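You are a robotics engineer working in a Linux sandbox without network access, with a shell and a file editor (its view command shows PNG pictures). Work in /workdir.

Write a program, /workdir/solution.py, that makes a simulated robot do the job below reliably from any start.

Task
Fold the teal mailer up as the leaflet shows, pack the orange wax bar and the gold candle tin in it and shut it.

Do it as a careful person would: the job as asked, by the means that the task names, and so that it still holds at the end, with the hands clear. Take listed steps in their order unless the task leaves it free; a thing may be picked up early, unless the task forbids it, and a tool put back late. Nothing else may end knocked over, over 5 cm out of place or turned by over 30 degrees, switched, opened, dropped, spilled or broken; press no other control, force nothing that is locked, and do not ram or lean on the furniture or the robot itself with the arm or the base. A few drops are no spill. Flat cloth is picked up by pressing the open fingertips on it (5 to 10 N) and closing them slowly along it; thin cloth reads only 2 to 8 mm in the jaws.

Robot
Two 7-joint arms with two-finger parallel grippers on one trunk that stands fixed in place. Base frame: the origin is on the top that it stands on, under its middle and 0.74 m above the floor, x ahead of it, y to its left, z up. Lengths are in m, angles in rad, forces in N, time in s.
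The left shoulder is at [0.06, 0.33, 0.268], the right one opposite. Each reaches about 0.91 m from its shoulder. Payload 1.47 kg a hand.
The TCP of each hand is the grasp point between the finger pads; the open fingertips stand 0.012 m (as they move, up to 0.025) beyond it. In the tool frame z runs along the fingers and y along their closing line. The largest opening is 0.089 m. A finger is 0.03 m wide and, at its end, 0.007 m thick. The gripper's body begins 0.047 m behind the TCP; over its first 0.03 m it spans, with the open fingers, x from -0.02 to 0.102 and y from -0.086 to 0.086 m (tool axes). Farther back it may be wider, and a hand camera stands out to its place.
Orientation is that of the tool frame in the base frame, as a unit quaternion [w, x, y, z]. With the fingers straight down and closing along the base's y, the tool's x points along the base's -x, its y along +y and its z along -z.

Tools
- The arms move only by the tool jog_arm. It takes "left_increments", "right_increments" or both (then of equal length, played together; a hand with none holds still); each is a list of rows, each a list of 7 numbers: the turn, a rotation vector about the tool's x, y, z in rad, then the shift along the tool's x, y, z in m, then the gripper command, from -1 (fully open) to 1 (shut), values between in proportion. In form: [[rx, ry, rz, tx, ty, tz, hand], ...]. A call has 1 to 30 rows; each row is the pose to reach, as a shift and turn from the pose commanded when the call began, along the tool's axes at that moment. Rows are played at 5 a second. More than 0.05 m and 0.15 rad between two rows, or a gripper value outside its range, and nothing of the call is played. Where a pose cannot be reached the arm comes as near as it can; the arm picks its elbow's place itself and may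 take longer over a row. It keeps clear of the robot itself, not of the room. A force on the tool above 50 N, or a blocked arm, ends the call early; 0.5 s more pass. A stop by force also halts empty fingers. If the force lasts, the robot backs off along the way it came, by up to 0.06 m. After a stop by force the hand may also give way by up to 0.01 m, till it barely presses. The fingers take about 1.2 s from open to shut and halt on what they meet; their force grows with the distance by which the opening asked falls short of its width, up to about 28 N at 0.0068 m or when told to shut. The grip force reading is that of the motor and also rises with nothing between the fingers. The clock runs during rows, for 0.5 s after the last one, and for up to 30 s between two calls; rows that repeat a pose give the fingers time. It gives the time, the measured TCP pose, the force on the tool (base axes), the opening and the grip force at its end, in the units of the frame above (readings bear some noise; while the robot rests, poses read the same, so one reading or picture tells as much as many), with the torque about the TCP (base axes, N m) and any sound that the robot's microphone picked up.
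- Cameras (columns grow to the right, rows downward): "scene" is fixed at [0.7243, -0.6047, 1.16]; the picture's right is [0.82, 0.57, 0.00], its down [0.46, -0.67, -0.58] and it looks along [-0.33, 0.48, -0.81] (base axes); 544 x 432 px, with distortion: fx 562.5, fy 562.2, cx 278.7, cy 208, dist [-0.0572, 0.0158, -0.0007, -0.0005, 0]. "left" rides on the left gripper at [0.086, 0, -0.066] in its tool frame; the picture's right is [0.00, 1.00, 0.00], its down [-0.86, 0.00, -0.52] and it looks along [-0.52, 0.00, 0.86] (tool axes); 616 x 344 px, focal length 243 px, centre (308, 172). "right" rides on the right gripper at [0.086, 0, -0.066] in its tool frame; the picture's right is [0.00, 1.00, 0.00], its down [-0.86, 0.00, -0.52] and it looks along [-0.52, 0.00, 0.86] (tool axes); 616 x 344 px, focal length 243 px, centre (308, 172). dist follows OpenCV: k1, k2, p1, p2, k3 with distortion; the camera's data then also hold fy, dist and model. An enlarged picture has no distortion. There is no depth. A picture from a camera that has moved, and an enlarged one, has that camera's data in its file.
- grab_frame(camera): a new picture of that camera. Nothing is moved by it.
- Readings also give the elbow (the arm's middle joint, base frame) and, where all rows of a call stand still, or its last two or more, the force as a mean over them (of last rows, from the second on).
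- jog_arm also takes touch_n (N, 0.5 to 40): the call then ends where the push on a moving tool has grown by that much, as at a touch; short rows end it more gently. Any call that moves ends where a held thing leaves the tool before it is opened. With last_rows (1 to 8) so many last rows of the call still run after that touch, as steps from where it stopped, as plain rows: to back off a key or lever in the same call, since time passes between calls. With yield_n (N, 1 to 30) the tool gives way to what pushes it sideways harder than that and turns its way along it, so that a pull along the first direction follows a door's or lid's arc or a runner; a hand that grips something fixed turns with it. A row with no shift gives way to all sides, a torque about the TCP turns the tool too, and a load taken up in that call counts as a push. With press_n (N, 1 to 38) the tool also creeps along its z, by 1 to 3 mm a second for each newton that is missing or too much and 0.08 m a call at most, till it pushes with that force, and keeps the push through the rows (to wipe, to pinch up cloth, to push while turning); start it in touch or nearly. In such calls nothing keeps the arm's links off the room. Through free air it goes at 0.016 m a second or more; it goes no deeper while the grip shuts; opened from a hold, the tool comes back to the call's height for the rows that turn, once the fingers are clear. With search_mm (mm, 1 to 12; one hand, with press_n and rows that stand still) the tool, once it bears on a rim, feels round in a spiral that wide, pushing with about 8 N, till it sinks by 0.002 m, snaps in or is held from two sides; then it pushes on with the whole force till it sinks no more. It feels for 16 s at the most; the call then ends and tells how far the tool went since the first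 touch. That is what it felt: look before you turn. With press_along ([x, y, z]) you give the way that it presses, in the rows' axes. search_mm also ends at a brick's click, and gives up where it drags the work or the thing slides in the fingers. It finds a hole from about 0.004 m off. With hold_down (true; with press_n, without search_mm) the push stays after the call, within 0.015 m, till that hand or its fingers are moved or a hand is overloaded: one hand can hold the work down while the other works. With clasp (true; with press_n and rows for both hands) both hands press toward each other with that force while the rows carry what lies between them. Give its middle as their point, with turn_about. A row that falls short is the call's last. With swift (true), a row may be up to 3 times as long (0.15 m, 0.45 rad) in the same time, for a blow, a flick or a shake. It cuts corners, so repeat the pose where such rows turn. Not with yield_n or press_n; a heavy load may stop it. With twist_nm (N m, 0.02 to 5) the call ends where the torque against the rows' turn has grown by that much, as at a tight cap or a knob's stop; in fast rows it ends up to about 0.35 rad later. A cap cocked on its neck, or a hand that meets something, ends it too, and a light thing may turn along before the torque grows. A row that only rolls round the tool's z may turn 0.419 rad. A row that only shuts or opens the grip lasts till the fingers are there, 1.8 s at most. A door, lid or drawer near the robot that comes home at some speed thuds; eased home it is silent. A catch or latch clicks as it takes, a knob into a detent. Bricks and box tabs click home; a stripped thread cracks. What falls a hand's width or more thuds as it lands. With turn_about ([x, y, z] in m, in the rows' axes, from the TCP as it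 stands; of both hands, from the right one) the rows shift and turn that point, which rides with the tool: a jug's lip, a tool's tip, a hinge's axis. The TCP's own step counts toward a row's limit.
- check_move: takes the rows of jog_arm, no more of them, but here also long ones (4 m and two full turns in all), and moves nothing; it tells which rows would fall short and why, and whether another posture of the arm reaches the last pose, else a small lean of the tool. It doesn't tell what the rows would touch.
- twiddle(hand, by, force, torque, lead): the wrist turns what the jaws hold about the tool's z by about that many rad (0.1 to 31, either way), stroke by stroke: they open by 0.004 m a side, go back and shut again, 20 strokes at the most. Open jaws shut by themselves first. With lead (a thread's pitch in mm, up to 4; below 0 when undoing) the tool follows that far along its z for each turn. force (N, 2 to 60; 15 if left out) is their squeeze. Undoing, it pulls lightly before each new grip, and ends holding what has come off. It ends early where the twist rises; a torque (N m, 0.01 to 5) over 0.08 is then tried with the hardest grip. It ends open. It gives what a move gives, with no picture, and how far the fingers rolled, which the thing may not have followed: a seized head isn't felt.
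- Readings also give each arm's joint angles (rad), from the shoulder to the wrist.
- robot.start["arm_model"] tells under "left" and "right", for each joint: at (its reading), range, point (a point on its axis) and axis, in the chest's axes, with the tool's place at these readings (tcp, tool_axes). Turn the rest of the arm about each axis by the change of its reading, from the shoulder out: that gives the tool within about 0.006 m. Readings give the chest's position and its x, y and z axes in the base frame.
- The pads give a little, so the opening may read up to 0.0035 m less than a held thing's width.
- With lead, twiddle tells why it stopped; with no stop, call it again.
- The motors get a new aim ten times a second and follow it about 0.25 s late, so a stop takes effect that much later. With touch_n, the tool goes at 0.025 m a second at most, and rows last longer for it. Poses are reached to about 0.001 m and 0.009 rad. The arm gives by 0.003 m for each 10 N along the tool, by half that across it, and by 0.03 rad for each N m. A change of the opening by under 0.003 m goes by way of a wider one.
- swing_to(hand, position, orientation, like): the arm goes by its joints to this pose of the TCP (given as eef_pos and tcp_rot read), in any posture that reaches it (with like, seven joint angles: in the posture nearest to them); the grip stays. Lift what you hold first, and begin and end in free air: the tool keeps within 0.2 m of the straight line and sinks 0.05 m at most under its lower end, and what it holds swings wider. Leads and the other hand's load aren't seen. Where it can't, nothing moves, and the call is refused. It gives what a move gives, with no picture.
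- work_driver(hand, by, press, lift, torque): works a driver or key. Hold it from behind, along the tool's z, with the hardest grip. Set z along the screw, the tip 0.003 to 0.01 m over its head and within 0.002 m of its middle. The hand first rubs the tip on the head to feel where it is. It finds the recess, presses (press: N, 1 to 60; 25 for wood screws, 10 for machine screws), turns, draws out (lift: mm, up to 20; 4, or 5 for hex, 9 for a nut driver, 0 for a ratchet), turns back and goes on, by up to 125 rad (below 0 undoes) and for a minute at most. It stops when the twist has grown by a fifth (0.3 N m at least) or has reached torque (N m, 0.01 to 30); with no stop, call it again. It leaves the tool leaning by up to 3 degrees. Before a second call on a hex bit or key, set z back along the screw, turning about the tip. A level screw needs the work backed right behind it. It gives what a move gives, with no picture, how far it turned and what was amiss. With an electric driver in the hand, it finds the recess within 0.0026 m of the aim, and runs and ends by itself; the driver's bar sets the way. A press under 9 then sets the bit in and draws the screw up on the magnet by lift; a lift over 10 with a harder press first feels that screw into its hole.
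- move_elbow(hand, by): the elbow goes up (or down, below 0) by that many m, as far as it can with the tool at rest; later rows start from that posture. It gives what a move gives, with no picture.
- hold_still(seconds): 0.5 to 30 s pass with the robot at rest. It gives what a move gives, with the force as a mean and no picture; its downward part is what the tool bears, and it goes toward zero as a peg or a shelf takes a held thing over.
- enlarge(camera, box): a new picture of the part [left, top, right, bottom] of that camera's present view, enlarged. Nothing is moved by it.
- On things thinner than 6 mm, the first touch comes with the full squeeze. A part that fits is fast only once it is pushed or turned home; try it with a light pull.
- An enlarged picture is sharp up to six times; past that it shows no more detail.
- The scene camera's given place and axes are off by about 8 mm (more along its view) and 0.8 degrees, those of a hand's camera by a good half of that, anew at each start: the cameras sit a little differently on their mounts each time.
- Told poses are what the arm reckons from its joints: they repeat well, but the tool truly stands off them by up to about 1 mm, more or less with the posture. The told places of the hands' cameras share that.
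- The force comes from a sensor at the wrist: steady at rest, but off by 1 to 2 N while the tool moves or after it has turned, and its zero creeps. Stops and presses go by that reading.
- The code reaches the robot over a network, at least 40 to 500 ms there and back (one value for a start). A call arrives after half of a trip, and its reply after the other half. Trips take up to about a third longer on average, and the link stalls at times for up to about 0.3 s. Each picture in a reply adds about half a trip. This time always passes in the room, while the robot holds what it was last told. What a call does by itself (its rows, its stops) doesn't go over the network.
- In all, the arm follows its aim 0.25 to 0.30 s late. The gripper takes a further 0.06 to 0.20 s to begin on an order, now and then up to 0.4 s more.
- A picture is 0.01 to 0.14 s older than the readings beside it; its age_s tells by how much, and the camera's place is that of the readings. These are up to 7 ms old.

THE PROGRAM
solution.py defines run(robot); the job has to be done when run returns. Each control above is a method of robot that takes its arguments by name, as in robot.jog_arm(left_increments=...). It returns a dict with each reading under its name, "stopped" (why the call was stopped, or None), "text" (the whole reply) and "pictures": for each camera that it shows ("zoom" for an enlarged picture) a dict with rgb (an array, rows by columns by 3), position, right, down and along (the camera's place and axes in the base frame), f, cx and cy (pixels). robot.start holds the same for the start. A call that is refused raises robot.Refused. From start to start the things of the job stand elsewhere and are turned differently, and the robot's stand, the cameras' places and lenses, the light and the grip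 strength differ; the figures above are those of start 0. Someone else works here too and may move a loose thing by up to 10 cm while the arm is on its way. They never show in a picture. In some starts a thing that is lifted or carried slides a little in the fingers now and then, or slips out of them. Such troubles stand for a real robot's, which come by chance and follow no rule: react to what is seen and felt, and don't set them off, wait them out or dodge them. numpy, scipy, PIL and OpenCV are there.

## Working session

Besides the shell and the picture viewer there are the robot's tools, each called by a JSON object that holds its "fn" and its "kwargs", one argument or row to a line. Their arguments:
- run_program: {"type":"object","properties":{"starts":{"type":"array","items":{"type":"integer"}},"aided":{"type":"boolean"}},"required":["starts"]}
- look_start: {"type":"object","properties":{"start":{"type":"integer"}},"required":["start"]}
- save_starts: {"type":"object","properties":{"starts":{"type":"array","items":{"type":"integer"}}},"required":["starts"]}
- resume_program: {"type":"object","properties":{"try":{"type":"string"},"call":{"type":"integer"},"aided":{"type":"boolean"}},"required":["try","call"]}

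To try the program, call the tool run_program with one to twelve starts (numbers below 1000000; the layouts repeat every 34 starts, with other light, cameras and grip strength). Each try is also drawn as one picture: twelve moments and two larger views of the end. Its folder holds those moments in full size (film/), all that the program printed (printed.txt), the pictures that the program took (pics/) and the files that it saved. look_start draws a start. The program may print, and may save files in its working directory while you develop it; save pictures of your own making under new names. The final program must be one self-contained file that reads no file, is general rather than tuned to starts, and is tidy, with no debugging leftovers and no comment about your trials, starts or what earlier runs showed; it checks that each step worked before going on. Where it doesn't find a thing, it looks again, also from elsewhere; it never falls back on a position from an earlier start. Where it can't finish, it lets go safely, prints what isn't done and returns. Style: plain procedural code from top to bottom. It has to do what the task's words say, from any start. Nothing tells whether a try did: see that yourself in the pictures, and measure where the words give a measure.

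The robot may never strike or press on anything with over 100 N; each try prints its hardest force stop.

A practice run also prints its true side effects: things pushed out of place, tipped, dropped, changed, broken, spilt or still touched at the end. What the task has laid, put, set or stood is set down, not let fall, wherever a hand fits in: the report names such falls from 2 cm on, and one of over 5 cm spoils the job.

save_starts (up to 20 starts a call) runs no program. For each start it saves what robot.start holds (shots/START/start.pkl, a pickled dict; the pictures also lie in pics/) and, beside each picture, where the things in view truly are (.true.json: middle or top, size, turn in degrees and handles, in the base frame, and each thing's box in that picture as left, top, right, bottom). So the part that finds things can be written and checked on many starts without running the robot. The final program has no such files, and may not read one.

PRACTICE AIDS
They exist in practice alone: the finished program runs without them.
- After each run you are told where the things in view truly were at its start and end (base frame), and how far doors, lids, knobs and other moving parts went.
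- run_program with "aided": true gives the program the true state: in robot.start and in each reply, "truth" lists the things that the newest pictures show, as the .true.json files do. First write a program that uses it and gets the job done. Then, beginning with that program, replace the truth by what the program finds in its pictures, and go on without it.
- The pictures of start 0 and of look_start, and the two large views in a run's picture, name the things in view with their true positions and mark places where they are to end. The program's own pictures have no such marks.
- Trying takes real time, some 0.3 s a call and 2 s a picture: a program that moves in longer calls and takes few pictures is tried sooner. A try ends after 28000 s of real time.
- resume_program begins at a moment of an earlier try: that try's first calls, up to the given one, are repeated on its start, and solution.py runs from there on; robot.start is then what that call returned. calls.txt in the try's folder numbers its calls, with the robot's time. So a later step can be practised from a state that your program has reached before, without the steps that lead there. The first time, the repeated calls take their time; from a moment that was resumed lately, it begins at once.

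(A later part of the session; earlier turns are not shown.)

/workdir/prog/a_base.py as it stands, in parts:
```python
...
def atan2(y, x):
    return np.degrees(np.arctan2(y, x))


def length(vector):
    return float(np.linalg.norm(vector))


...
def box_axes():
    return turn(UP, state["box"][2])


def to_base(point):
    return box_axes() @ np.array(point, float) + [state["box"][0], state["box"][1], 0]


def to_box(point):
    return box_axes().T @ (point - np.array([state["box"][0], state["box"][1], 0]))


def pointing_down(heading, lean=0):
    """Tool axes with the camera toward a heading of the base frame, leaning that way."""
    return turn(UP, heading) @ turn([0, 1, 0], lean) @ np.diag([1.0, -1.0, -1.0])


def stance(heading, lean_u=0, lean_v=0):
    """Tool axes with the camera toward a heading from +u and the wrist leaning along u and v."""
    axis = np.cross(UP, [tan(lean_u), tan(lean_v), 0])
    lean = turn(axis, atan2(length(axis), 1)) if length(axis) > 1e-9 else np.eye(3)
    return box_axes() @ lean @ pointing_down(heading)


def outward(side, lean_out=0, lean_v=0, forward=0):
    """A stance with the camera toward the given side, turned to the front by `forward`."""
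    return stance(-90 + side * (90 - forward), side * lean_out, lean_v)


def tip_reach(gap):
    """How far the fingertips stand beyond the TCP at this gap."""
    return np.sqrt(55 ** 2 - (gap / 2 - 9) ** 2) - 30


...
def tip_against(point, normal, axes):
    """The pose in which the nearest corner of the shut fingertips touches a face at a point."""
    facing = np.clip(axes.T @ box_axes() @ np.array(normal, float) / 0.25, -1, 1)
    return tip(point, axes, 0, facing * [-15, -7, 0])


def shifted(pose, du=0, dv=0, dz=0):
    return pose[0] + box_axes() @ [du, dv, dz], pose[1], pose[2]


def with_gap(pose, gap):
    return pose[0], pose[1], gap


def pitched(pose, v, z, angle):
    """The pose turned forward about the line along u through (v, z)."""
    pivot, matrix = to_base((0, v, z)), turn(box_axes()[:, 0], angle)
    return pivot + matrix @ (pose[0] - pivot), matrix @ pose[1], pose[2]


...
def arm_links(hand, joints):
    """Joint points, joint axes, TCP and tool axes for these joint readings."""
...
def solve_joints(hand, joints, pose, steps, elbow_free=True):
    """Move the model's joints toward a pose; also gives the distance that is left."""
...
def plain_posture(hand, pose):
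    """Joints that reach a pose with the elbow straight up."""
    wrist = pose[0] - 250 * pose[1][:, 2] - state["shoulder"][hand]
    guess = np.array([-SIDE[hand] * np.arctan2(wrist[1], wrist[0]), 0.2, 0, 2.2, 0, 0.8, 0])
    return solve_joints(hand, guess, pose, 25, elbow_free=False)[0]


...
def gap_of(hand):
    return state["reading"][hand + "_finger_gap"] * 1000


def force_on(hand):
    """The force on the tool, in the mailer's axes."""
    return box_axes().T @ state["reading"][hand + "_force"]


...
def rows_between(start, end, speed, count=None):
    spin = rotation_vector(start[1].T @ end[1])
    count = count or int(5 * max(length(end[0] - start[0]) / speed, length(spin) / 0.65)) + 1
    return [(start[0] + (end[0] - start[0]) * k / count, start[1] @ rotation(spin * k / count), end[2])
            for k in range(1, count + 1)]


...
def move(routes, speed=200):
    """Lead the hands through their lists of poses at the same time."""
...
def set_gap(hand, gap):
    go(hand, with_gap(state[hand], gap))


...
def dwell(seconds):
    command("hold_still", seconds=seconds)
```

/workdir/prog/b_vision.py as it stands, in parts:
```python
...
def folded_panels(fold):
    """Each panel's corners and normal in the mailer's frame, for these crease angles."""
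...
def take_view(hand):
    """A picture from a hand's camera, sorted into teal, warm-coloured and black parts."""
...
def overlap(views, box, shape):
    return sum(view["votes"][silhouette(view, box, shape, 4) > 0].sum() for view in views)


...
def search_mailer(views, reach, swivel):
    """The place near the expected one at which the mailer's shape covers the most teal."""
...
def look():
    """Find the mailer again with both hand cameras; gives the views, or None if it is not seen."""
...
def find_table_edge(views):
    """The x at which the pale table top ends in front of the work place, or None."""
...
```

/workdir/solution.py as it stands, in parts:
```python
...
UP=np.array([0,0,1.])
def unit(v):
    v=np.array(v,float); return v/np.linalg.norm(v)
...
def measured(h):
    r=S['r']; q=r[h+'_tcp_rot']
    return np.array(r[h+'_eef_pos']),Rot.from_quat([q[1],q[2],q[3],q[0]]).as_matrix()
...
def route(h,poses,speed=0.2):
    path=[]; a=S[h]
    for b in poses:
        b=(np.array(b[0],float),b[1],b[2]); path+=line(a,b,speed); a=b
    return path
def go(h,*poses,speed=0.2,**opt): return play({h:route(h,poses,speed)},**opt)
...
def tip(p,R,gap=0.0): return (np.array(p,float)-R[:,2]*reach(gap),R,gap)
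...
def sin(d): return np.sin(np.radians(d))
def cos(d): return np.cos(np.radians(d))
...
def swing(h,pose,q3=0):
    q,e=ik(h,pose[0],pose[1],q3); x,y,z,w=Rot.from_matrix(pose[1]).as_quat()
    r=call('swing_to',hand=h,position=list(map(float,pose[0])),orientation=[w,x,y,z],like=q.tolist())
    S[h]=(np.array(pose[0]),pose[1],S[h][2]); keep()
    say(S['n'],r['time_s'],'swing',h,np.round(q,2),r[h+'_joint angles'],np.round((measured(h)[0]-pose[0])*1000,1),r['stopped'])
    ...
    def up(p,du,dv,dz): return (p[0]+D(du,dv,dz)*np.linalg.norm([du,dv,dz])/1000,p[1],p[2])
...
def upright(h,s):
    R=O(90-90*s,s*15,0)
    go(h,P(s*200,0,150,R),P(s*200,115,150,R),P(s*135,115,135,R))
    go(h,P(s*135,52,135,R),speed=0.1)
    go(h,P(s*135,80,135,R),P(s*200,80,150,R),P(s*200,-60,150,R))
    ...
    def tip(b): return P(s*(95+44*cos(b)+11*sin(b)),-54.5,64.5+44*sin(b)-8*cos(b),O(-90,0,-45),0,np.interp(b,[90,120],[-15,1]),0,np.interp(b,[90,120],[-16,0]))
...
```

View /workdir/view/a.png

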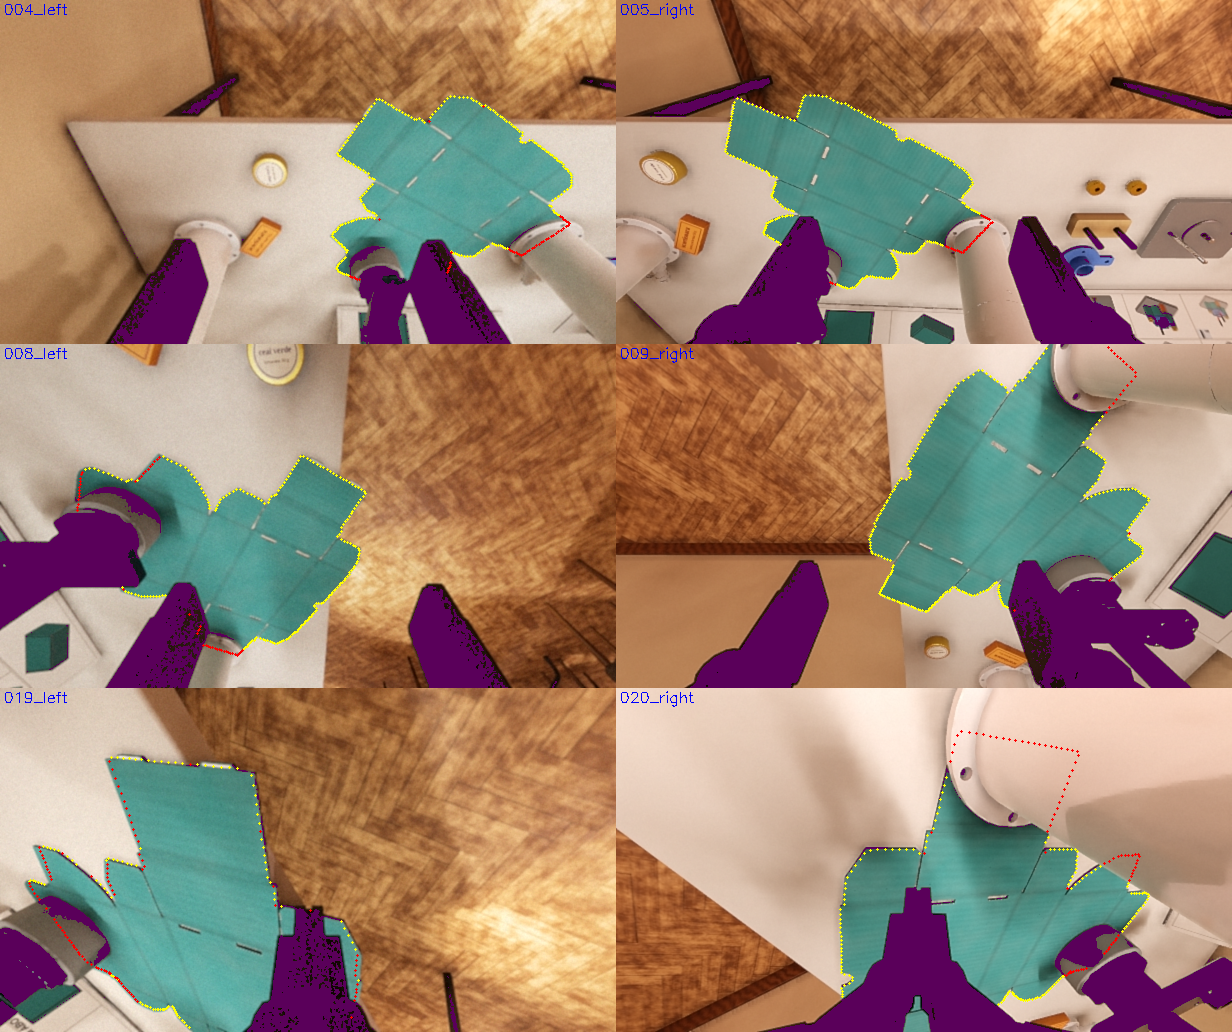

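```bash
cd /workdir && cat > prog/c_tray.py <<'E'
# ---------------------------------------------------------------- handling the mailer

def resting(side):
    """A pose beside the mailer that is clear of it and has it in view."""
    return tip((side * 175, -70, 160), outward(side, 8, -8, 20), 80)


def survey_pose(side, second=False):
    if second:
        return np.array([260.0, side * 160 - 60, 240]), pointing_down(side * 90), 89
    return np.array([345.0, side * 180 - 40, 280]), pointing_down(0), 89


def locate():
    """Find the mailer from where the hands are, or else from higher up."""
    views = look()
    if views is None:
        free = {hand: state[hand] for hand in SIDE if hand != state["holder"]}
        move({hand: [with_gap(shifted(pose, SIDE[hand] * 30, -20, 80), 80)] for hand, pose in free.items()})
        views = look()
        move({hand: [pose] for hand, pose in free.items()})
    if views is None:
        raise RuntimeError("the mailer is not seen in the shape that it should have")
    return views


def approach(hand, route):
    """Follow a route to just short of the mailer, and follow the mailer if it has moved meanwhile."""
    go(hand, *route())
    for _ in range(3):
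        locate()
        if length(route()[-1][0] - state[hand][0]) < 8:
            return
        go(hand, *route()[-2:])


def hold_front(side, u=50, axes=lambda side: outward(side, 15)):
    """Pinch the upright front wall from above with the hand of this side."""
    hand = HAND[side]
    for _ in range(3):
        approach(hand, lambda: [tip((side * (u + 15), -70, 125), axes(side), 40),
                                tip((side * u, -59, 90), axes(side), 40)])
        go(hand, *[tip((side * u, v, z), axes(side), 40) for v, z in ((-59, 80), (-59, 28), (-56.5, 28))])
        go(hand, tip((side * u, -56.5, 28), axes(side)))
        if 1.5 < gap_of(hand) < 6:
            state["holder"], state["fold"]["front"] = hand, 90
            return
        go(hand, tip((side * u, -59, 28), axes(side), 40), tip((side * u, -59, 90), axes(side), 40))
    raise RuntimeError("the front wall could not be gripped")


def let_go():
    """Open the holding hand, draw it straight back and rest it."""
    hand = state["holder"]
    position, axes, _ = state[hand]
    set_gap(hand, 30)
    state["holder"] = None
    go(hand, (position - 70 * axes[:, 2], axes, 30), resting(SIDE[hand]))


def slide_to(inset, y, heading):
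    """Slide the held mailer to `inset` behind the table's edge; the other hand keeps pace."""
    goal = np.array([state["edge"] - inset, y, heading], float)
    steps = int(max(length((goal - state["box"])[:2]) / 14, abs(goal[2] - state["box"][2]) / 3.5)) + 1
    local = {hand: (to_box(state[hand][0]), box_axes().T @ state[hand][1]) for hand in SIDE}
    routes = {hand: [] for hand in SIDE}
    for box in np.linspace(state["box"], goal, steps + 1)[1:]:
        state["box"] = box
        for hand, (position, axes) in local.items():
            routes[hand].append((to_base(position), box_axes() @ axes, state[hand][2]))
    move(routes)


def hold_at(side, inset, y, heading, **grip):
    """End with the mailer at the given place and its front wall held by the hand of this side."""
    for _ in range(4):
        if state["holder"] not in (None, HAND[side]):
            let_go()
        if state["holder"] is None:
            hold_front(side, **grip)
        slide_to(inset, y, heading)
        goal = state["box"]
        locate()
        if gap_of(HAND[side]) > 1.5 and length(state["box"] - goal) < 10:
            return
        let_go()
    raise RuntimeError("the mailer does not stay in the grip")


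def press_down(hand, force):
    """Press the resting fingertips down, and a little toward the shoulder so that they do not skid."""
    way = 0.4 * unit((state["shoulder"][hand] - state[hand][0]) * [1, 1, 0]) - UP
    for _ in range(3):
        lack = force - force_on(hand)[2]
        if lack < 4:
            return
        position, axes, gap = state[hand]
        go(hand, (position + way * lack / 2.2, axes, gap), speed=30)


def overfold(hand, end, pushing):
    """Push the front (-1) or back (+1) wall on to well past upright, as card springs back."""
    asked = 135
    for _ in range(5):
        position, axes, _ = measured(hand)
        _, v, z = to_box(position + axes @ [-15, 0, tip_reach(0)])
        lack = 145.5 - atan2(z - 1.5, end * v - 56.5)
        if lack < 1 or length(force_on(hand)) > 22:
            break
        asked += min(8, lack)
        go(hand, pushing(asked), speed=30)
    dwell(6)


# ---------------------------------------------------------------- folding the tray

def survey():
    """Find the flat blank and the table's edge, and calibrate the hand cameras on the blank."""
    for side in (-1, 1):
        swing(HAND[side], survey_pose(side))
    views = []
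    for lift in (0, 60):
        for second in (False, True):
            move({HAND[side]: [shifted(survey_pose(side, second), dz=lift)] for side in HAND})
            views += [take_view(hand) for hand in SIDE]
        state["box"] = np.array([220.0, -60, 90])
        share, box, _, mounts = fit_outline(views[-4:], search_mailer(views[-2:], 200, 180), True)
        if share > 0.6:
            state.update(box=box, mounts=mounts)
            state["edge"] = find_table_edge(views[-2:])
            if state["edge"] is not None:
                return
    raise RuntimeError("the flat mailer and a table edge before it were not both found")


def drag_to_edge():
    """Draw the blank with one fingertip until its front wall overhangs the table."""
    axes, slip = pointing_down(45, 8), 1.7
    go("right", (np.array([state["edge"] + 20, WORK_Y - 170, 230]), pointing_down(-45), 80))
    for _ in range(12):
        middle = state["box"][:2]
        lack = [state["edge"] - 80 + 0.7 * abs(state["box"][2] - 90), WORK_Y] - middle
        if abs(lack[0]) < 8 and abs(lack[1]) < 12:
            return
        stroke = lack * slip * [abs(lack[1]) < 35, 1]
        stroke *= min(1, 1 / length(stroke / [90, 140]))
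        start = np.r_[np.maximum(middle - stroke / 2, [160, -1000]), 0] - axes @ [15, 0, tip_reach(0)]
        go("left", (start + 50 * UP, axes, 0))
        locate()
        if length(state["box"][:2] - middle) < 15:
            go("left", (start + 12 * UP, axes, 0), (start + 1.5 * UP, axes, 0),
               (start + np.r_[stroke, 1.5], axes, 0), speed=50)
            go("left", shifted(state["left"], dz=50))
            state["box"] = state["box"] + np.r_[stroke / slip, 0]
            locate()
    raise RuntimeError("the blank could not be drawn to the table's edge")


def raise_front_wall():
    def pushing(angle):
        radius, back = (62.5, -14) if angle <= 45 else (48.5, 0)
        point = (-22, -56.5 - radius * cos(angle) - 1.5 * sin(angle), 1.5 + radius * sin(angle) - 1.5 * cos(angle))
        return tip(point, stance(-90, 0, -45), 0, (-15, 0, back))

    def pinning(z):
        return tip((10, 30, z), stance(-15, 15, 10), 0, (15, 0, 0))

    for _ in range(3):
        if "front" not in state["fold"]:
            drag_to_edge()
        before = state["box"]
        move({"left": [pinning(45)], "right": [tip((-22, -170, 60), stance(-90, 0, -45))]})
        locate()
        if length(state["box"] - before) > 8:
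            continue
        go("left", pinning(12), pinning(-3), speed=50)
        press_down("left", 20)
        go("right", tip((-22, -140, -22), stance(-90, 0, -45), 0, (-15, 0, 0)), pushing(-8))
        go("right", *[pushing(angle) for angle in range(0, 136, 5)], speed=100)
        overfold("right", -1, pushing)
        go("right", *[pushing(angle) for angle in range(140, 60, -10)], speed=100)
        move({hand: [shifted(state[hand], dz=80), resting(SIDE[hand])] for hand in SIDE})
        state["fold"]["front"] = 85
        if crease_angle(locate(), "front", (85, 45, 0)) == 85:
            return
        del state["fold"]["front"]
    raise RuntimeError("the front wall does not stand")


def raise_back_wall():
    """Tip the blank up by its front wall, catch the lid from below, press the floor flat and push on."""
    def behind(angle, radius):
        return (np.interp(angle, [45, 90], [15, 70]), 56.5 + radius * cos(angle) + 1.5 * sin(angle),
                1.5 + radius * sin(angle) - 1.5 * cos(angle))

    def pushing(angle):
        axes = stance(90, np.interp(angle, [45, 90, 140], [0, -15, -5]), np.interp(angle, [115, 145], [45, 20]))
        return tip(behind(angle, np.interp(angle, [45, 80, 95], [205, 140, 52])), axes, 0, (-15, 0, 0))

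    def holding(z=28, gap=0):
        return tip((35, -56.5, z), stance(0), gap)

    def pinning(z):
        return tip((135, -23, z), stance(0, 35), 0, (15, 0, 0))

    if abs(state["box"][2] - 90) > 12:
        hold_at(-1, 62, WORK_Y, 90)
    hold_at(1, 18, WORK_Y, 90, u=35, axes=outward)
    go("right", tip((-60, 150, 150), stance(150)), tip((15, 300, 150), stance(90, 0, 45)))
    go("left", *[pitched(holding(), -18, 0, angle) for angle in range(3, 40, 3)])
    go("right", pitched(pitched(pushing(45), -58, 0, -32), -18, 0, 32))
    go("left", pitched(holding(), -18, 0, 32))
    state["box"] = np.array([state["edge"] - 62, state["box"][1], 90])
    move({"left": [pitched(holding(), -58, 0, 32)], "right": [pushing(45)]}, speed=50)
    set_gap("left", 36)
    state["holder"] = None
    go("left", pitched(holding(100, 36), -58, 0, 32), pinning(90), pinning(35))
    go("left", pinning(4), speed=40)
    press_down("left", 22)
    state["fold"]["back"] = 45
    look()
    go("right", *[pushing(angle) for angle in (50, 55, 60, 65, 70, 75, 80, 83, 86, 89, 92, 95)], speed=100)
    go("right", *[pushing(angle) for angle in range(100, 136, 5)], speed=100)
    overfold("right", 1, pushing)
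    go("right", *[pushing(angle) for angle in range(140, 99, -10)], speed=100)
    move({"left": [shifted(state["left"], 20, 0, 110), resting(1)],
          "right": [tip((60, 100, 75), stance(90, 0, 30)), tip((30, 135, 150), stance(90)),
                    tip((20, 135, 275), stance(90))]})
    swing("right", shifted(resting(-1), 100, 0, 170))
    go("right", resting(-1))
    state["fold"].update(back=85, lid=3)
    if crease_angle(locate(), "back", (85, 45, 0)) != 85:
        raise RuntimeError("the back wall does not stand")


def straighten_back_wall(side):
    """Push the lid from behind until the back wall stands upright."""
    axes = outward(side, 15)
    for reach in (52, 35, 15):
        if state["fold"]["back"] >= 84:
            return
        go(HAND[side], *[tip((side * u, v, z), axes)
                         for u, v, z in ((200, 0, 150), (190, 125, 145), (135, 125, 135))])
        go(HAND[side], tip((side * 135, reach, 135), axes), speed=100)
        go(HAND[side], tip((side * 135, 85, 135), axes), tip((side * 200, 85, 150), axes),
           tip((side * 200, 0, 150), axes), resting(side))
        state["fold"]["back"] = 86
        locate()


def fold_ears(side):
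    def pushing(end, angle, radius, z, axes):
        point = (side * (95 + radius * cos(angle) + 1.5 * sin(angle)),
                 end * (57.5 + end - radius * sin(angle) + 1.5 * cos(angle)), z)
        return tip_against(point, (side * sin(angle), end * cos(angle), 0), axes)

    def front(angle):
        axes = outward(side, 12, np.interp(angle, [90, 140], [-12, -4]), np.interp(angle, [60, 140], [0, 50]))
        return pushing(-1, angle, 38, 28, axes)

    def back(angle):
        forward, lean = np.interp(angle, [20, 110], [0, 85]), np.interp(angle, [20, 110], [38, 25])
        axes = pointing_down(state["box"][2] - 90 + side * (90 - forward), lean)
        return pushing(1, angle, np.interp(angle, [0, 90], [42, 36]), np.interp(angle, [20, 70], [27, 22]), axes)

    hand = HAND[side]
    for _ in range(2):
        go(hand, shifted(front(-45), dz=45), front(-45))
        go(hand, *[front(angle) for angle in range(-33, 148, 10)], speed=100)
        dwell(4)
        go(hand, *[front(angle) for angle in range(140, 69, -10)], shifted(front(65), dz=50))
        go(hand, tip((side * 185, 40, 80), back(0)[1]), shifted(back(-40), side * 45, 0, 5), back(-40))
        go(hand, *[back(angle) for angle in range(-33, 148, 10)], speed=100)
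        dwell(4)
        go(hand, *[back(angle) for angle in range(140, 69, -10)], shifted(back(65), side * 20, -20, 50),
           resting(side))
        ears = [("front ear", side), ("back ear", side)]
        state["fold"].update(dict.fromkeys(ears, 85))
        views = locate()
        if all(crease_angle(views, ear, (85, 20, 0)) == 85 for ear in ears):
            return straighten_back_wall(side)
    raise RuntimeError("an ear still stands out")


def fold_all_ears():
    hold_at(1, 35, WORK_Y, 120, u=68, axes=lambda side: stance(180, 25))
    fold_ears(-1)
    slide_to(40, WORK_Y, 95)
    hold_at(-1, 35, WORK_Y, 70)
    fold_ears(1)


def roll_side_wall(side):
    """Lift the outer wall, roll the inner wall over the ears and push till its tabs click home."""
    def lifting(angle):
        point = (side * (98 + 105 * cos(angle) + 8 * sin(angle)), -53, 1.5 + 105 * sin(angle) - 1.5 * cos(angle))
        return tip(point, stance(-90, 0, -45), 0, (-15, 0, -16))

    def tipping(angle):
        point = (side * (95 + 44 * cos(angle) + 11 * sin(angle)), -54.5, 64.5 + 44 * sin(angle) - 8 * cos(angle))
        ahead = np.interp(angle, [90, 120], [0, 16])
        return tip(point, stance(-90, 0, -45), 0, (ahead - 15, 0, ahead - 16))

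    def rolling(angle):
        twist, radius = np.interp(angle, [150, 190], [0, 1]), np.interp(angle, [150, 230], [44, 50])
        axes = outward(side, np.interp(angle, [200, 250], [0, -8]), 40 * twist - 45, 90 - 90 * twist)
        normal = np.array([side * sin(angle), 0, -cos(angle)])
        margin = 5 + np.abs(axes.T @ box_axes() @ normal) @ [15, 6.5, 0]
        return tip([side * (95 + radius * cos(angle)), 30 * twist - 45, 64.5 + radius * sin(angle)]
                   + margin * normal, axes)

    def pushing(u):
        return tip((side * u, -15, np.interp(u, [72, 114], [21, 26.5])), outward(side, -8, -5), 0, (15, 0, 0))

    def over(u, v, z):
        return tip((side * u, v, z), outward(side, 0, -5))

    hand = HAND[side]
    hold_at(-side, 33, WORK_Y, 90)
    straighten_back_wall(side)
    clicks = state["clicks"]
    go(hand, tip((side * 201, -110, 60), stance(-90, 0, -45)),
       tip((side * 201, -85, -18), stance(-90, 0, -45), 0, (-15, 0, 0)), lifting(-5))
    go(hand, *[lifting(angle) for angle in range(5, 86, 10)], *[tipping(angle) for angle in range(100, 141, 10)],
       *[rolling(angle) for angle in range(150, 241, 10)], speed=100)
    for force in (18, 24, 30):
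        go(hand, pushing(72), pushing(102), speed=30)
        for u in range(106, 127, 4):
            if -side * force_on(hand)[0] > force or state["clicks"] >= clicks + 2:
                break
            go(hand, pushing(u), speed=30)
        go(hand, over(60, -15, 24), speed=60)
        go(hand, over(60, -10, 80), over(85, 0, 80))
        go(hand, over(85, 0, 60), speed=30)
        if state["clicks"] >= clicks + 2:
            go(hand, over(85, -20, 120), resting(side))
            state["fold"].update({(name, side): 90 for name in ("front ear", "back ear", "outer", "top", "inner")})
            return
        go(hand, over(85, 0, 80), over(25, -15, 80), over(25, -15, 24))
    raise RuntimeError("the tabs of a side wall did not click home")


def roll_both_side_walls():
    roll_side_wall(1)
    roll_side_wall(-1)


E
cat > prog/d_pack.py <<'E'
# ---------------------------------------------------------------- packing

def parked(side):
    return np.array([540.0, side * 270, 400]), pointing_down(0), 80


def beside_tray(lean=15, z=100):
    return tip((200, -5, z), stance(-90, 0, -lean), 85)


def clearance(hand, joints, others):
    """The least room that an arm posture leaves to the mast, arm bases, mailer, goods and joint limits."""
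    points, axes, tcp, tool = arm_links(hand, joints)
    forearm = points[4] + axes[4] * ((points[3] - points[4]) @ axes[4])
    elbow = [(points[2], 60)] + [(p + axes[3] * k, 60) for p in (points[3], forearm) for k in (-85, 85)]
    arm = [(forearm + (points[4] - forearm) * k, 55) for k in (0.25, 0.5, 0.75, 1)]
    gripper = [(tcp + tool @ ball[:3], ball[3]) for ball in (
        (0, 0, -90, 50), (0, 0, -160, 50), (0, 0, -250, 50), (93, 0, -78, 33),
        (0, 70, -50, 18), (0, -70, -50, 18), (-40, 0, -100, 25))]

    def to_block(point, low, high):
        return length(point - np.clip(point, low, high))

    limits = np.array(state["model"][hand]["range"])
    room = [min((joints - limits[:, 0]).min(), (limits[:, 1] - joints).min(), joints[5]) * 200 - 20]
    for point, radius in elbow + arm + gripper:
        room += [length(point[:2]) - 25 - radius, to_block(point, (20, 0, 0), (20, 0, 110)) - 55 - radius,
                 480 - point[1] - radius]
    for point, radius in arm + gripper:
        room += [to_block(to_box(point), (-140, 55, 0), (140, 70, 230)) - radius,
                 to_block(to_box(point), (-100, -60, 0), (100, 60, 66)) - radius]
    for point, radius in gripper:
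        room += [to_block(point, top * [1, 1, 0], top) - 85 - radius for top in state["shoulder"].values()]
        room += [length(point - np.r_[other[:2], 0]) - 28 - radius for other in others]
    return min(room)


def choose_grasp(name, place, others):
    """The hand and pose that take a good across its width with the most room on the way."""
    if name == "wax bar":
        headings = [(place[2] + flip + skew, abs(skew)) for flip in (0, 180) for skew in (0, -15, 15, -30, 30)]
    else:
        headings = [(heading, 0) for heading in range(-120, 121, 30)]
    choices = []
    for hand in SIDE:
        first = plain_posture(hand, beside_tray())
        for (heading, skew), lean in itertools.product(headings, (12, 20, 28)):
            if cos(heading) < -0.8:
                continue
            axes = pointing_down(heading, lean)
            position = np.r_[place[:2], 2 + 15 * sin(lean)] - axes[:, 2] * tip_reach(GOODS[name]["width"])
            joints, room = first, 30
            for pose in rows_between(beside_tray(), (position + 40 * UP, axes, 0), 1, 6) + [(position, axes, 0)]:
                joints, miss = solve_joints(hand, joints, pose, 2)
                room = min(room, clearance(hand, joints, others), 60 - miss)
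            choices.append((room - skew / 3 - abs(joints[6]) - lean / 8, hand, (position, axes, 85)))
    return max(choices, key=lambda choice: choice[0])[1:]


def find_goods(names):
    """Look over the table until the first of these goods is seen; gives all that were seen."""
    lookouts = [("left", 340, 200, 0), ("left", 400, 300, 0), ("left", 300, 100, -50), ("right", 400, -300, 0)]
    for hand, x, y, heading in lookouts:
        swing(hand, (np.array([max(x, state["edge"] - 60), y, 280.0]), pointing_down(heading), 89))
        view = take_view(hand)
        seen = {name: place for name in names if (place := see_good(view, name)) is not None}
        if names[0] in seen:
            return seen
    raise RuntimeError("the " + names[0] + " was not found")


def pick_up(names):
    """Try to lift the first of these goods; gives the hand that holds it, or None."""
    name, width = names[0], GOODS[names[0]]["width"]
    seen = find_goods(names)
    place = seen.pop(name)
    hand, (position, axes, gap) = choose_grasp(name, place, list(seen.values()))
    go(HAND[-SIDE[hand]], parked(-SIDE[hand]))
    swing(hand, shifted(beside_tray(), 0, -60, 160))
    go(hand, beside_tray(), (position + 45 * UP, axes, gap))
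    near = see_good(take_view(hand), name)
    if near is not None and length((near - place)[:2]) < 25:
        position = position + np.r_[(near - place)[:2], 0]
        go(hand, (position + 30 * UP, axes, gap), (position, axes, gap), speed=80)
        set_gap(hand, 0)
        if abs(gap_of(hand) - width) < 5:
            go(hand, (position + 28 * UP, axes, 0), speed=60)
            return hand
        set_gap(hand, gap)
        go(hand, (position + 45 * UP, axes, gap))
    go(hand, beside_tray(), shifted(beside_tray(), 0, -60, 160), parked(SIDE[hand]))
    return None


def put_in(hand, name):
    """Carry a held good low over the table, then over the side wall, and set it down; False if it got lost."""
    good = GOODS[name]
    lean = np.degrees(np.arccos(-state[hand][1][2, 2]))
    height = 2 + 15 * sin(lean)

    def held():
        return abs(gap_of(hand) - good["width"]) < 5

    go(hand, with_gap(beside_tray(lean, height + 28), 0), speed=150)
    if not held():
        return False
    place = see_good(take_view(hand), name, 28)
    offset = 0 if place is None else np.clip(to_box(np.r_[place[:2], 0])[1] + 5, -20, 20)
    state["holder"] = hand
    locate()
    state["holder"] = None
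    axes = stance(-90, -7 * np.sign(good["slot"]), -min(lean, 22))
    go(hand, *[tip((u, v, height + z), axes) for u, v, z in ((190, -5, 80), (good["slot"], -5, 80),
                                                             (good["slot"], 4 - offset, 76))], speed=150)
    if not held():
        return False
    go(hand, tip((good["slot"], 4 - offset, height + 22), axes), speed=80)
    play({hand: rows_between(state[hand], shifted(state[hand], dz=-19), 15)}, touch_n=3)
    placed = held()
    set_gap(hand, good["width"] + 9)
    go(hand, shifted(state[hand], 0, -8, 85), speed=120)
    return placed


def pack_goods():
    hold_at(1, 66, WORK_Y - 20, 90)
    let_go()
    move({hand: [parked(SIDE[hand])] for hand in SIDE})
    names = list(GOODS)
    for _ in range(10):
        hand = pick_up(names)
        if hand is not None:
            if put_in(hand, names[0]):
                names.pop(0)
            go(hand, shifted(state[hand], 0, -50, 110), parked(SIDE[hand]))
        if not names:
            return
    raise RuntimeError("the " + names[0] + " could not be brought into the mailer")


E
cat > prog/e_lid.py <<'E'
# ---------------------------------------------------------------- shutting the lid

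def on_lid(u, radius):
    """The point of the open lid that lies `radius` above its hinge."""
    back, lid = state["fold"]["back"], state["fold"]["back"] + state["fold"]["lid"]
    return np.array([u, 56.5 + 62.6 * cos(back) + radius * cos(lid), 1.5 + 62.6 * sin(back) + radius * sin(lid)])


def hold_flap(side):
    hand = HAND[side]
    for _ in range(3):
        approach(hand, lambda: [tip((side * 150, -30, 255), outward(side, 15), 50),
                                tip(on_lid(side * 55, 128) + 63 * UP, outward(side, 15), 50)])
        go(hand, tip(on_lid(side * 40, 128), outward(side, 15), 50))
        go(hand, tip(on_lid(side * 40, 128), outward(side, 15)))
        if 1.5 < gap_of(hand) < 6:
            state["holder"] = hand
            return
        go(hand, with_gap(state[hand], 50), with_gap(shifted(state[hand], dz=70), 50))
    raise RuntimeError("the tuck flap could not be gripped")


def fold_wing(side):
    def pushing(angle):
        point = on_lid(side * 87.2, 66) + [side * (42 * cos(angle) + 1.5 * sin(angle)),
                                           1.5 * cos(angle) - 42 * sin(angle), 0]
        axes = outward(side, np.interp(angle, [0, 70], [3, 15]), np.interp(angle, [30, 120], [-8, -22]))
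        return tip_against(point, (side * sin(angle), cos(angle), 0), axes)

    hand = HAND[side]
    hold_flap(-side)
    for _ in range(2):
        go(hand, tip((side * 172, 0, 150), pushing(0)[1]), shifted(pushing(-35), side * 36, 3), pushing(-35))
        go(hand, *[pushing(angle) for angle in range(-20, 141, 10)], speed=100)
        dwell(5)
        go(hand, *[pushing(angle) for angle in range(130, 69, -10)],
           tip((side * 150, -10, 150), pushing(70)[1]), resting(side))
        state["fold"]["wing", side] = 81
        if crease_angle(locate(), ("wing", side), (81, 40, 0)) == 81:
            return
    raise RuntimeError("a wing of the lid still stands out")


def fold_wings_and_flap():
    move({hand: [resting(SIDE[hand])] for hand in SIDE})
    hold_at(-1, 66, -20, 90)
    let_go()
    fold_wing(1)
    set_gap("right", 40)
    state["holder"] = None
    go("right", shifted(state["right"], -15, 0, 60), tip((-170, -20, 240), outward(-1, 15), 40), resting(-1))
    fold_wing(-1)

    go("right", *[tip((u, -15, z), outward(-1, 15), 0, (-15, 0, 0)) for u, z in ((-135, 120), (-95, 80))])
    go("right", shifted(state["right"], dz=-17), speed=30)
    _, v, z = on_lid(0, 110.4)
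    gripping = state["left"]
    go("left", *[pitched(gripping, v, z, angle) for angle in range(10, 101, 10)])
    dwell(4)
    go("left", *[pitched(gripping, v, z, angle) for angle in range(90, 59, -10)])
    set_gap("left", 30)
    position, axes, _ = state["left"]
    go("left", (position - 60 * axes[:, 2], axes, 30), tip((30, -10, 270), stance(0, 8), 46))
    state["holder"], state["fold"]["flap"] = "right", 57
    if crease_angle(locate(), "flap", (57, 20, 0)) != 57:
        raise RuntimeError("the tuck flap is not creased")


def shut_lid():
    """Cup lid and flap between the open fingers, lead the flap in behind the front wall, press home."""
    def cupping(slope, tuck):
        droop, radius = tuck - slope, np.interp(slope, [20, 60], [30, 41])
        point = (10, 61.5 - 110.4 * cos(slope) - radius * cos(droop) - 1.5 * sin(droop),
                 64 + 110.4 * sin(slope) - radius * sin(droop) + 1.5 * cos(droop))
        return tip(point, stance(0, 8, np.interp(slope, [30, 60, 88], [-21, -6, 12])), 46, (0, 23, 0))

    def pressing(slope, above=0):
        return tip((-62, 61.5 - 80 * cos(slope), 65.5 + 80 * sin(slope) + above), outward(-1, 20), 0, (15, 0, 0))

    go("left", tip((10, 50, 250), cupping(88, 58)[1], 46), cupping(88, 58))
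    go("left", *[cupping(slope, tuck) for slope, tuck in ((75, 75), (60, 100), (45, 108), (35, 108), (28, 108),
                                                          (20, 108))], speed=50)
    go("right", shifted(state["right"], dz=45), pressing(22, 12), pressing(22))
    set_gap("left", 60)
    go("left", shifted(state["left"], 10, -15, 50), resting(1))
    go("right", pressing(10), pressing(0), pressing(0, -3), speed=40)
    dwell(4)
    go("right", pressing(0, 40), resting(-1))
    state["holder"] = None
    state["fold"].update(dict.fromkeys(("back", "lid", "flap", ("wing", 1), ("wing", -1)), 90))
    if crease_angle(locate(), "lid", (90, 80, 60, 30)) != 90:
        raise RuntimeError("the lid stands open")


# ---------------------------------------------------------------- the job

STEPS = (("finding the mailer", survey),
         ("raising the front wall", raise_front_wall),
         ("raising the back wall", raise_back_wall),
         ("folding the four ears in", fold_all_ears),
         ("rolling and locking the side walls", roll_both_side_walls),
         ("packing the wax bar and the candle tin", pack_goods),
         ("folding the lid's wings and tuck flap", fold_wings_and_flap),
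         ("shutting the lid", shut_lid))


def begin(robot):
    model, chest = robot.start["arm_model"], np.array(robot.start["chest position"]) * 1000
    state.update(robot=robot, reading=robot.start, model=model, chest=chest, clicks=0, holder=None,
                 box=np.zeros(3), fold={}, white={}, mounts={hand: np.zeros(6) for hand in SIDE},
                 shoulder={hand: chest + np.array(model[hand]["point"][0]) * 1000 for hand in SIDE})
    state.update({hand: measured(hand) for hand in SIDE})


def stand_clear():
    """Open both hands and draw them back along their fingers."""
    for hand in SIDE:
        position, axes, gap = state[hand]
        try:
            set_gap(hand, min(89, max(gap, gap_of(hand) + 15)))
            go(hand, (position - 80 * axes[:, 2], axes, state[hand][2]), speed=80)
        except (RuntimeError, state["robot"].Refused) as trouble:
            print("The", hand, "hand could not draw back:", trouble)


def run(robot):
    begin(robot)
    for number, (_, step) in enumerate(STEPS):
        try:
            step()
        except (RuntimeError, robot.Refused) as trouble:
            stand_clear()
            print("Stopped:", trouble)
            print("Not done:", "; ".join(title for title, _ in STEPS[number:]))
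            return
    print("The mailer is folded, packed and shut.")
E
cat > prog/z_dev.py <<'E'


# ================= development hooks
import json as _json, pickle as _pickle, traceback as _tb, sys as _sys
_D={'n':0,'truth':{}}
def _say(*a):
    with open('say.txt','a') as f: print(*a,file=f)
def _f(v,d=0): return '('+' '.join(f'{x:.{d}f}' for x in v)+')'
_SH={'front wall':'F','back wall':'B','left front ear':'fe-','right front ear':'fe+','left back ear':'be-','right back ear':'be+','left outer wall':'o-','left wall top':'t-','left inner wall':'i-','right outer wall':'o+','right wall top':'t+','right inner wall':'i+','lid':'lid','left lid wing':'w-','right lid wing':'w+','tuck flap':'tk'}
def _angles(all=False):
    T=_D['truth']; L=_D.setdefault('last',{}); s=[]
    for k,v in _SH.items():
        if k in T and abs(T[k]['now']-(0 if all else L.get(k,0)))>1.5: s.append(f"{v}={T[k]['now']:.0f}"); L[k]=T[k]['now']
    for k,v in (('teal mailer','M'),('orange wax bar','bar'),('gold candle tin','tin')):
        if k in T:
            m=T[k]; x=np.r_[np.array(m['centre'])*1000,m['yaw'],m['tilt']]
            if all or np.abs(x-L.get(k,1e9)).max()>1.5: s.append(v+_f(x)); L[k]=x
    return ' '.join(s)
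_command,_play,_look,_fit,_see,_crease,_choose=command,play,look,fit_outline,see_good,crease_angle,choose_grasp
def _who():
    f=_sys._getframe(2)
    while f.f_code.co_name in ('go','move','set_gap','play','look','locate','command','dwell','<genexpr>','<dictcomp>'): f=f.f_back
    return f.f_code.co_name[:12]
def command(name,**k):
    r=_command(name,**k); _D['n']+=1
    for t in r.get('truth') or []: t['n']=_D['n']; _D['truth'][t['name'].replace('teal mailer ','')]=t
    with open('log.jsonl','a') as f: f.write(_json.dumps({'n':_D['n'],'name':name,'args':k,'r':{a:b for a,b in r.items() if a!='pictures'}})+'\n')
    if name!='grab_frame':
        _D['extra']=[l.split(': ',1)[-1][:110] for l in r['text'].split('\n') if 'out of reach' in l or not l.startswith(('left','right','chest','time_s','hardest','stop'))]
        if r['stopped']: _D['extra'].append('STOP '+r['stopped'][:70])
        if name!='jog_arm': _say(_D['n'],f"{r['time_s']:.0f}s",_who(),name,k.get('hand',''),'|',_angles(),'!!'+str(_D['extra']) if _D['extra'] else '')
    return r
def play(paths,**o):
    s=_play(paths,**o); r=state['reading']; m=''
    for h in SIDE:
        if h in paths:
            e=box_axes().T@(measured(h)[0]-paths[h][-1][0]); q=np.array(r[h+'_joint angles']); lim=np.array(state['model'][h]['range'])
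            m+=' '+h[0].upper()+(' e'+_f(e) if length(e)>2.5 else '')+(f' g{gap_of(h):.1f}' if abs(gap_of(h)-state[h][2])>1 else '')
            if min((q-lim[:,0]).min(),(lim[:,1]-q).min())<0.15 or abs(q[2])>1.3 or q[5]<0.15: m+=' q'+_f(q,1)
        if length(force_on(h))>6.5: m+=f' F{h[0]}'+_f(force_on(h))
    _say(_D['n'],f"{r['time_s']:.0f}s",_who()+m,'|',_angles(),'!!'+str(_D['extra']) if _D['extra'] else '')
    return s
def _k(n): return n if isinstance(n,str) else ''.join(w[0] for w in n[0].split())+'+-'[n[1]<0]
def fit_outline(views,box,cal):
    with open('fits.pkl','ab') as f: _pickle.dump((_D['n'],[(v['hand'],v['position']) for v in views],{k:state.get(k) for k in ('fold','mounts','white','edge')},box,cal,_D['truth']),f)
    o=_fit(views,box,cal); m=_D['truth'].get('teal mailer')
    _say(_D['n'],'  fit %.2f'%o[0],_f(o[1],1),'d'+_f(o[1]-box),'err'+_f(o[1]-[m['centre'][0]*1000,m['centre'][1]*1000,m['yaw']],1) if m and m['n']>=_D['n']-2 else '',' '.join(f'{_k(k)}={v:.0f}' for k,v in o[2].items() if k in ('back','lid') or abs(v-state['fold'][k])>3))
    return o
def see_good(view,name,*a):
    o=_see(view,name,*a); m=[t for k,t in _D['truth'].items() if k in ('orange '+name,'gold '+name)]
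    _say(_D['n'],'  see',name,a or '',None if o is None else _f(o),('true'+_f(np.r_[np.array(m[0]['centre'])*1000,m[0]['yaw']%180])) if m else ''); return o
def crease_angle(views,name,c):
    o=_crease(views,name,c); s=np.array([overlap(views,state["box"],folded_panels({**state["fold"],name:a})) for a in c]); _say('   check',_k(name),o,_f(s-s[0])); return o
def choose_grasp(*a):
    o=_choose(*a); R=o[1][1]; _say('   grasp',o[0],'heading %.0f lean %.0f'%(atan2(R[1,0],R[0,0]),np.degrees(np.arccos(-R[2,2])))); return o
def run(robot):
    first=0
    if _RESUME:
        first,n,st=_pickle.loads(_RESUME); state.update(st,robot=robot); _D['n']=n
        for t in robot.start.get('truth') or []: t['n']=n; _D['truth'][t['name'].replace('teal mailer ','')]=t
    else: begin(robot)
    for k in range(first,_LAST):
        _pickle.dump((k,_D['n'],{a:b for a,b in state.items() if a!='robot'} | {'reading':{a:b for a,b in state['reading'].items() if a not in ('pictures','truth')}}),open(f'stage{k}.pkl','wb'))
        _say('==',k,STEPS[k][1].__name__,'call',_D['n'],'edge',state.get('edge'),_angles(True))
        try: STEPS[k][1]()
        except Exception as e:
            _say('FAILED',repr(e) if isinstance(e,(RuntimeError,robot.Refused)) else _tb.format_exc())
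            for c in ('left','right','scene'): command('grab_frame',camera=c)
            return
    _pickle.dump((_LAST,_D['n'],{a:b for a,b in state.items() if a!='robot'} | {'reading':{a:b for a,b in state['reading'].items() if a not in ('pictures','truth')}}),open(f'stage{_LAST}.pkl','wb'))
    _say('== END call',_D['n'],_angles(True))
E
cat > tools/mk <<'E'
#!/bin/bash
# mk final | mk [last] [run stage]
cd /workdir
cat prog/[a-y]_*.py > solution.py
if [ "$1" != final ]; then
python - "$@" >> solution.py <<'P'
import sys,glob,pickle
a=sys.argv[1:]; R=None
if len(a)>1:
    R=open(glob.glob(f'runs/{a[1]}*/stage{a[2]}.pkl')[0],'rb').read(); print('resume at call',pickle.loads(R)[1],file=sys.stderr)
print('_LAST=',a[0] if a else 'len(STEPS)'); print('_RESUME=',R)
P
cat prog/z_dev.py >> solution.py
fi
python -m py_compile solution.py
E
chmod +x tools/mk; tools/mk 3; sed -n '/def back_wall(/,/def back_wall2/p;/^def run/,$p' runs/02[6-8]_start5/solution.py | grep -n "P(-60,180\|back_wall(" ; cut -c1-200 runs/029_start5/say.txt | head -5
```

```text
1:def back_wall(edge,y):
9:    go('right',P(-60,180,130,O(0)),P(15,300,150,R))
32:    back_wall(0.40,-0.13)
33:    back_wall(0.40,-0.13)
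442:def back_wall(edge,y):
443:def back_wall(edge,y):
458:    go('right',P(-60,180,130,O(0)),P(15,300,150,R))
459:    go('right',P(-60,180,130,O(0)),P(15,300,150,R))
912:def back_wall(edge,y):
913:def back_wall(edge,y):
928:    go('right',P(-60,180,130,O(0)),P(15,300,150,R))
929:    go('right',P(-60,180,130,O(0)),P(15,300,150,R))
1 72.5  l e(0.3 -0.1 -0.1) Fl(0.1 1.0 -0.7) Fr(0.2 -0.7 -0.4) | F=86 lfe=-13? rfe=-13 M347,-131,31 90 t31  
2 74.2  l e(-1.4 -1.3 4.2) Fl(0.2 2.1 9.9) Fr(0.3 -0.3 -2.1) | F=86 B=21 lfe=-13? rfe=-13 ro=5 lid=12 tk=4 M344,-132,18 92 t10  
3 75.2  l e(-2.9 -2.0 5.4) Fl(-2.2 -0.0 9.4) Fr(0.2 -0.1 -1.9) | F=86 B=32 lfe=-13? rfe=-13 ro=5 lid=12 tk=4 M343,-132,12 92 t5  
4 76.3  l e(-4.4 -3.5 9.4) Fl(-1.5 1.9 21.1) Fr(-0.6 -0.4 -1.7) | F=86 B=34 lfe=-13? rfe=-13 ro=4 lid=12 tk=4 M342,-132,9 91 t5  
5 79.6  r e(-0.2 0.2 0.2) Fl(-1.8 1.8 21.4) Fr(0.2 2.2 1.6) | F=86 B=95 lfe=-13? rfe=-13 lid=5 M342,-132,2 91  
```

{"fn": "run_program", "kwargs": {
  "starts": [13],
  "aided": true
}}

```text
start 13: the program ran to its end; ended at 110 s after 88 calls; force stops 0; side effects: post box right side is still touched; picture: runs/042_start13/film.png
truly, at the start (base frame, m): teal mailer middle [0.182, -0.13, 0.002], turned 60.0 degrees; orange wax bar middle [0.078, 0.227, 0.009], turned -34.0 degrees; teal mailer inside top [0.179, -0.128, 0.003], turned 60.0 degrees; gold candle tin middle [0.229, 0.197, 0.01], turned 6.0 degrees; teal mailer right front ear middle [0.317, -0.07, 0.002], turned to -0.0 degrees (shut 90.0, open 0.0); teal mailer front wall middle [0.258, -0.174, 0.002], turned to 0.0 degrees (shut 90.0, open 0.0); teal mailer right inner wall middle [0.282, 0.042, 0.002], turned to 0.0 degrees (shut 90.0, open 0.0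); teal mailer right outer wall middle [0.247, -0.018, 0.002], turned to -0.0 degrees (shut 90.0, open 0.0); teal mailer right wall top middle [0.265, 0.013, 0.002], turned to 0.0 degrees (shut 90.0, open 0.0); teal mailer left front ear middle [0.197, -0.277, 0.002], turned to -0.0 degrees (shut 90.0, open 0.0); teal mailer left outer wall middle [0.117, -0.243, 0.002], turned to 0.0 degrees (shut 90.0, open 0.0); teal mailer right back ear middle [0.167, 0.017, 0.002], turned to 0.0 degrees (shut 90.0, open 0.0); teal mailer back wall middle [0.106, -0.086, 0.002], turned to -0.0 degrees (shut 90.0, open 0.0); teal mailer left wall top middle [0.1, -0.273, 0.002], turned to 0.0 degrees (shut 90.0, open 0.0)
truly, at the end (base frame, m): teal mailer middle [0.29, -0.151, 0.002], turned 90.0 degrees; orange wax bar middle [0.078, 0.227, 0.009], turned -34.0 degrees; teal mailer inside top [0.286, -0.151, 0.003], turned 90.0 degrees; gold candle tin middle [0.229, 0.197, 0.01], turned 6.0 degrees; teal mailer right outer wall middle [0.29, -0.021, 0.001], turned to 0.0 degrees (shut 90.0, open 0.0); teal mailer right wall top middle [0.29, 0.014, 0.001], turned to 1.9 degrees (shut 90.0, open 0.0); teal mailer right front ear middle [0.358, -0.031, 0.029], turned to -6.5 degrees (shut 90.0, open 0.0); teal mailer right inner wall middle [0.29, 0.049, 0.002], turned to -0.0 degrees (shut 90.0, open 0.0); teal mailer right back ear middle [0.203, -0.031, 0.002], turned to 0.2 degrees (shut 90.0, open 0.0); teal mailer front wall middle [0.355, -0.15, 0.032], turned to 73.2 degrees (shut 90.0, open 0.0); teal mailer back wall middle [0.201, -0.151, 0.002], turned to -0.3 degrees (shut 90.0, open 0.0); teal mailer left back ear middle [0.203, -0.271, 0.002], turned to 0.1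 degrees (shut 90.0, open 0.0); teal mailer right lid wing middle [0.115, -0.04, 0.002], turned to 0.1 degrees (shut 90.0, open 0.0); teal mailer left lid wing middle [0.115, -0.261, 0.003], turned to 0.0 degrees (shut 90.0, open 0.0); teal mailer lid middle [0.115, -0.151, 0.002], turned to 0.6 degrees (shut 90.0, open 0.0); teal mailer left outer wall middle [0.29, -0.281, 0.002], turned to 0.0 degrees (shut 90.0, open 0.0)
truly, parts that move: teal mailer right front ear turns from 90 (shut) to 0 (open) degrees: -0 at the start, -20 to -0 on the way, -6.5 at the end; teal mailer front wall turns from 90 (shut) to 0 (open) degrees: 0 at the start, 0 to 143.8 on the way, 73.2 at the end; teal mailer right inner wall turns from 90 (shut) to 0 (open) degrees: 0 at the start, 0 to 0 on the way, -0 at the end; teal mailer right outer wall turns from 90 (shut) to 0 (open) degrees: -0 at the start, -0 to 0.1 on the way, 0 at the end; teal mailer right wall top turns from 90 (shut) to 0 (open) degrees: 0 at the start, 0 to 1.9 on the way, 1.9 at the end; teal mailer left front ear turns from 90 (shut) to 0 (open) degrees: -0 at the start, -20 to -0 on the way, -6.5 at the end; teal mailer left outer wall turns from 90 (shut) to 0 (open) degrees: 0 at the start, 0 to 0.1 on the way, 0 at the end; teal mailer right back ear turns from 90 (shut) to 0 (open) degrees: 0 at the start, 0 to 0.2 on the way, 0.2 at the end
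```

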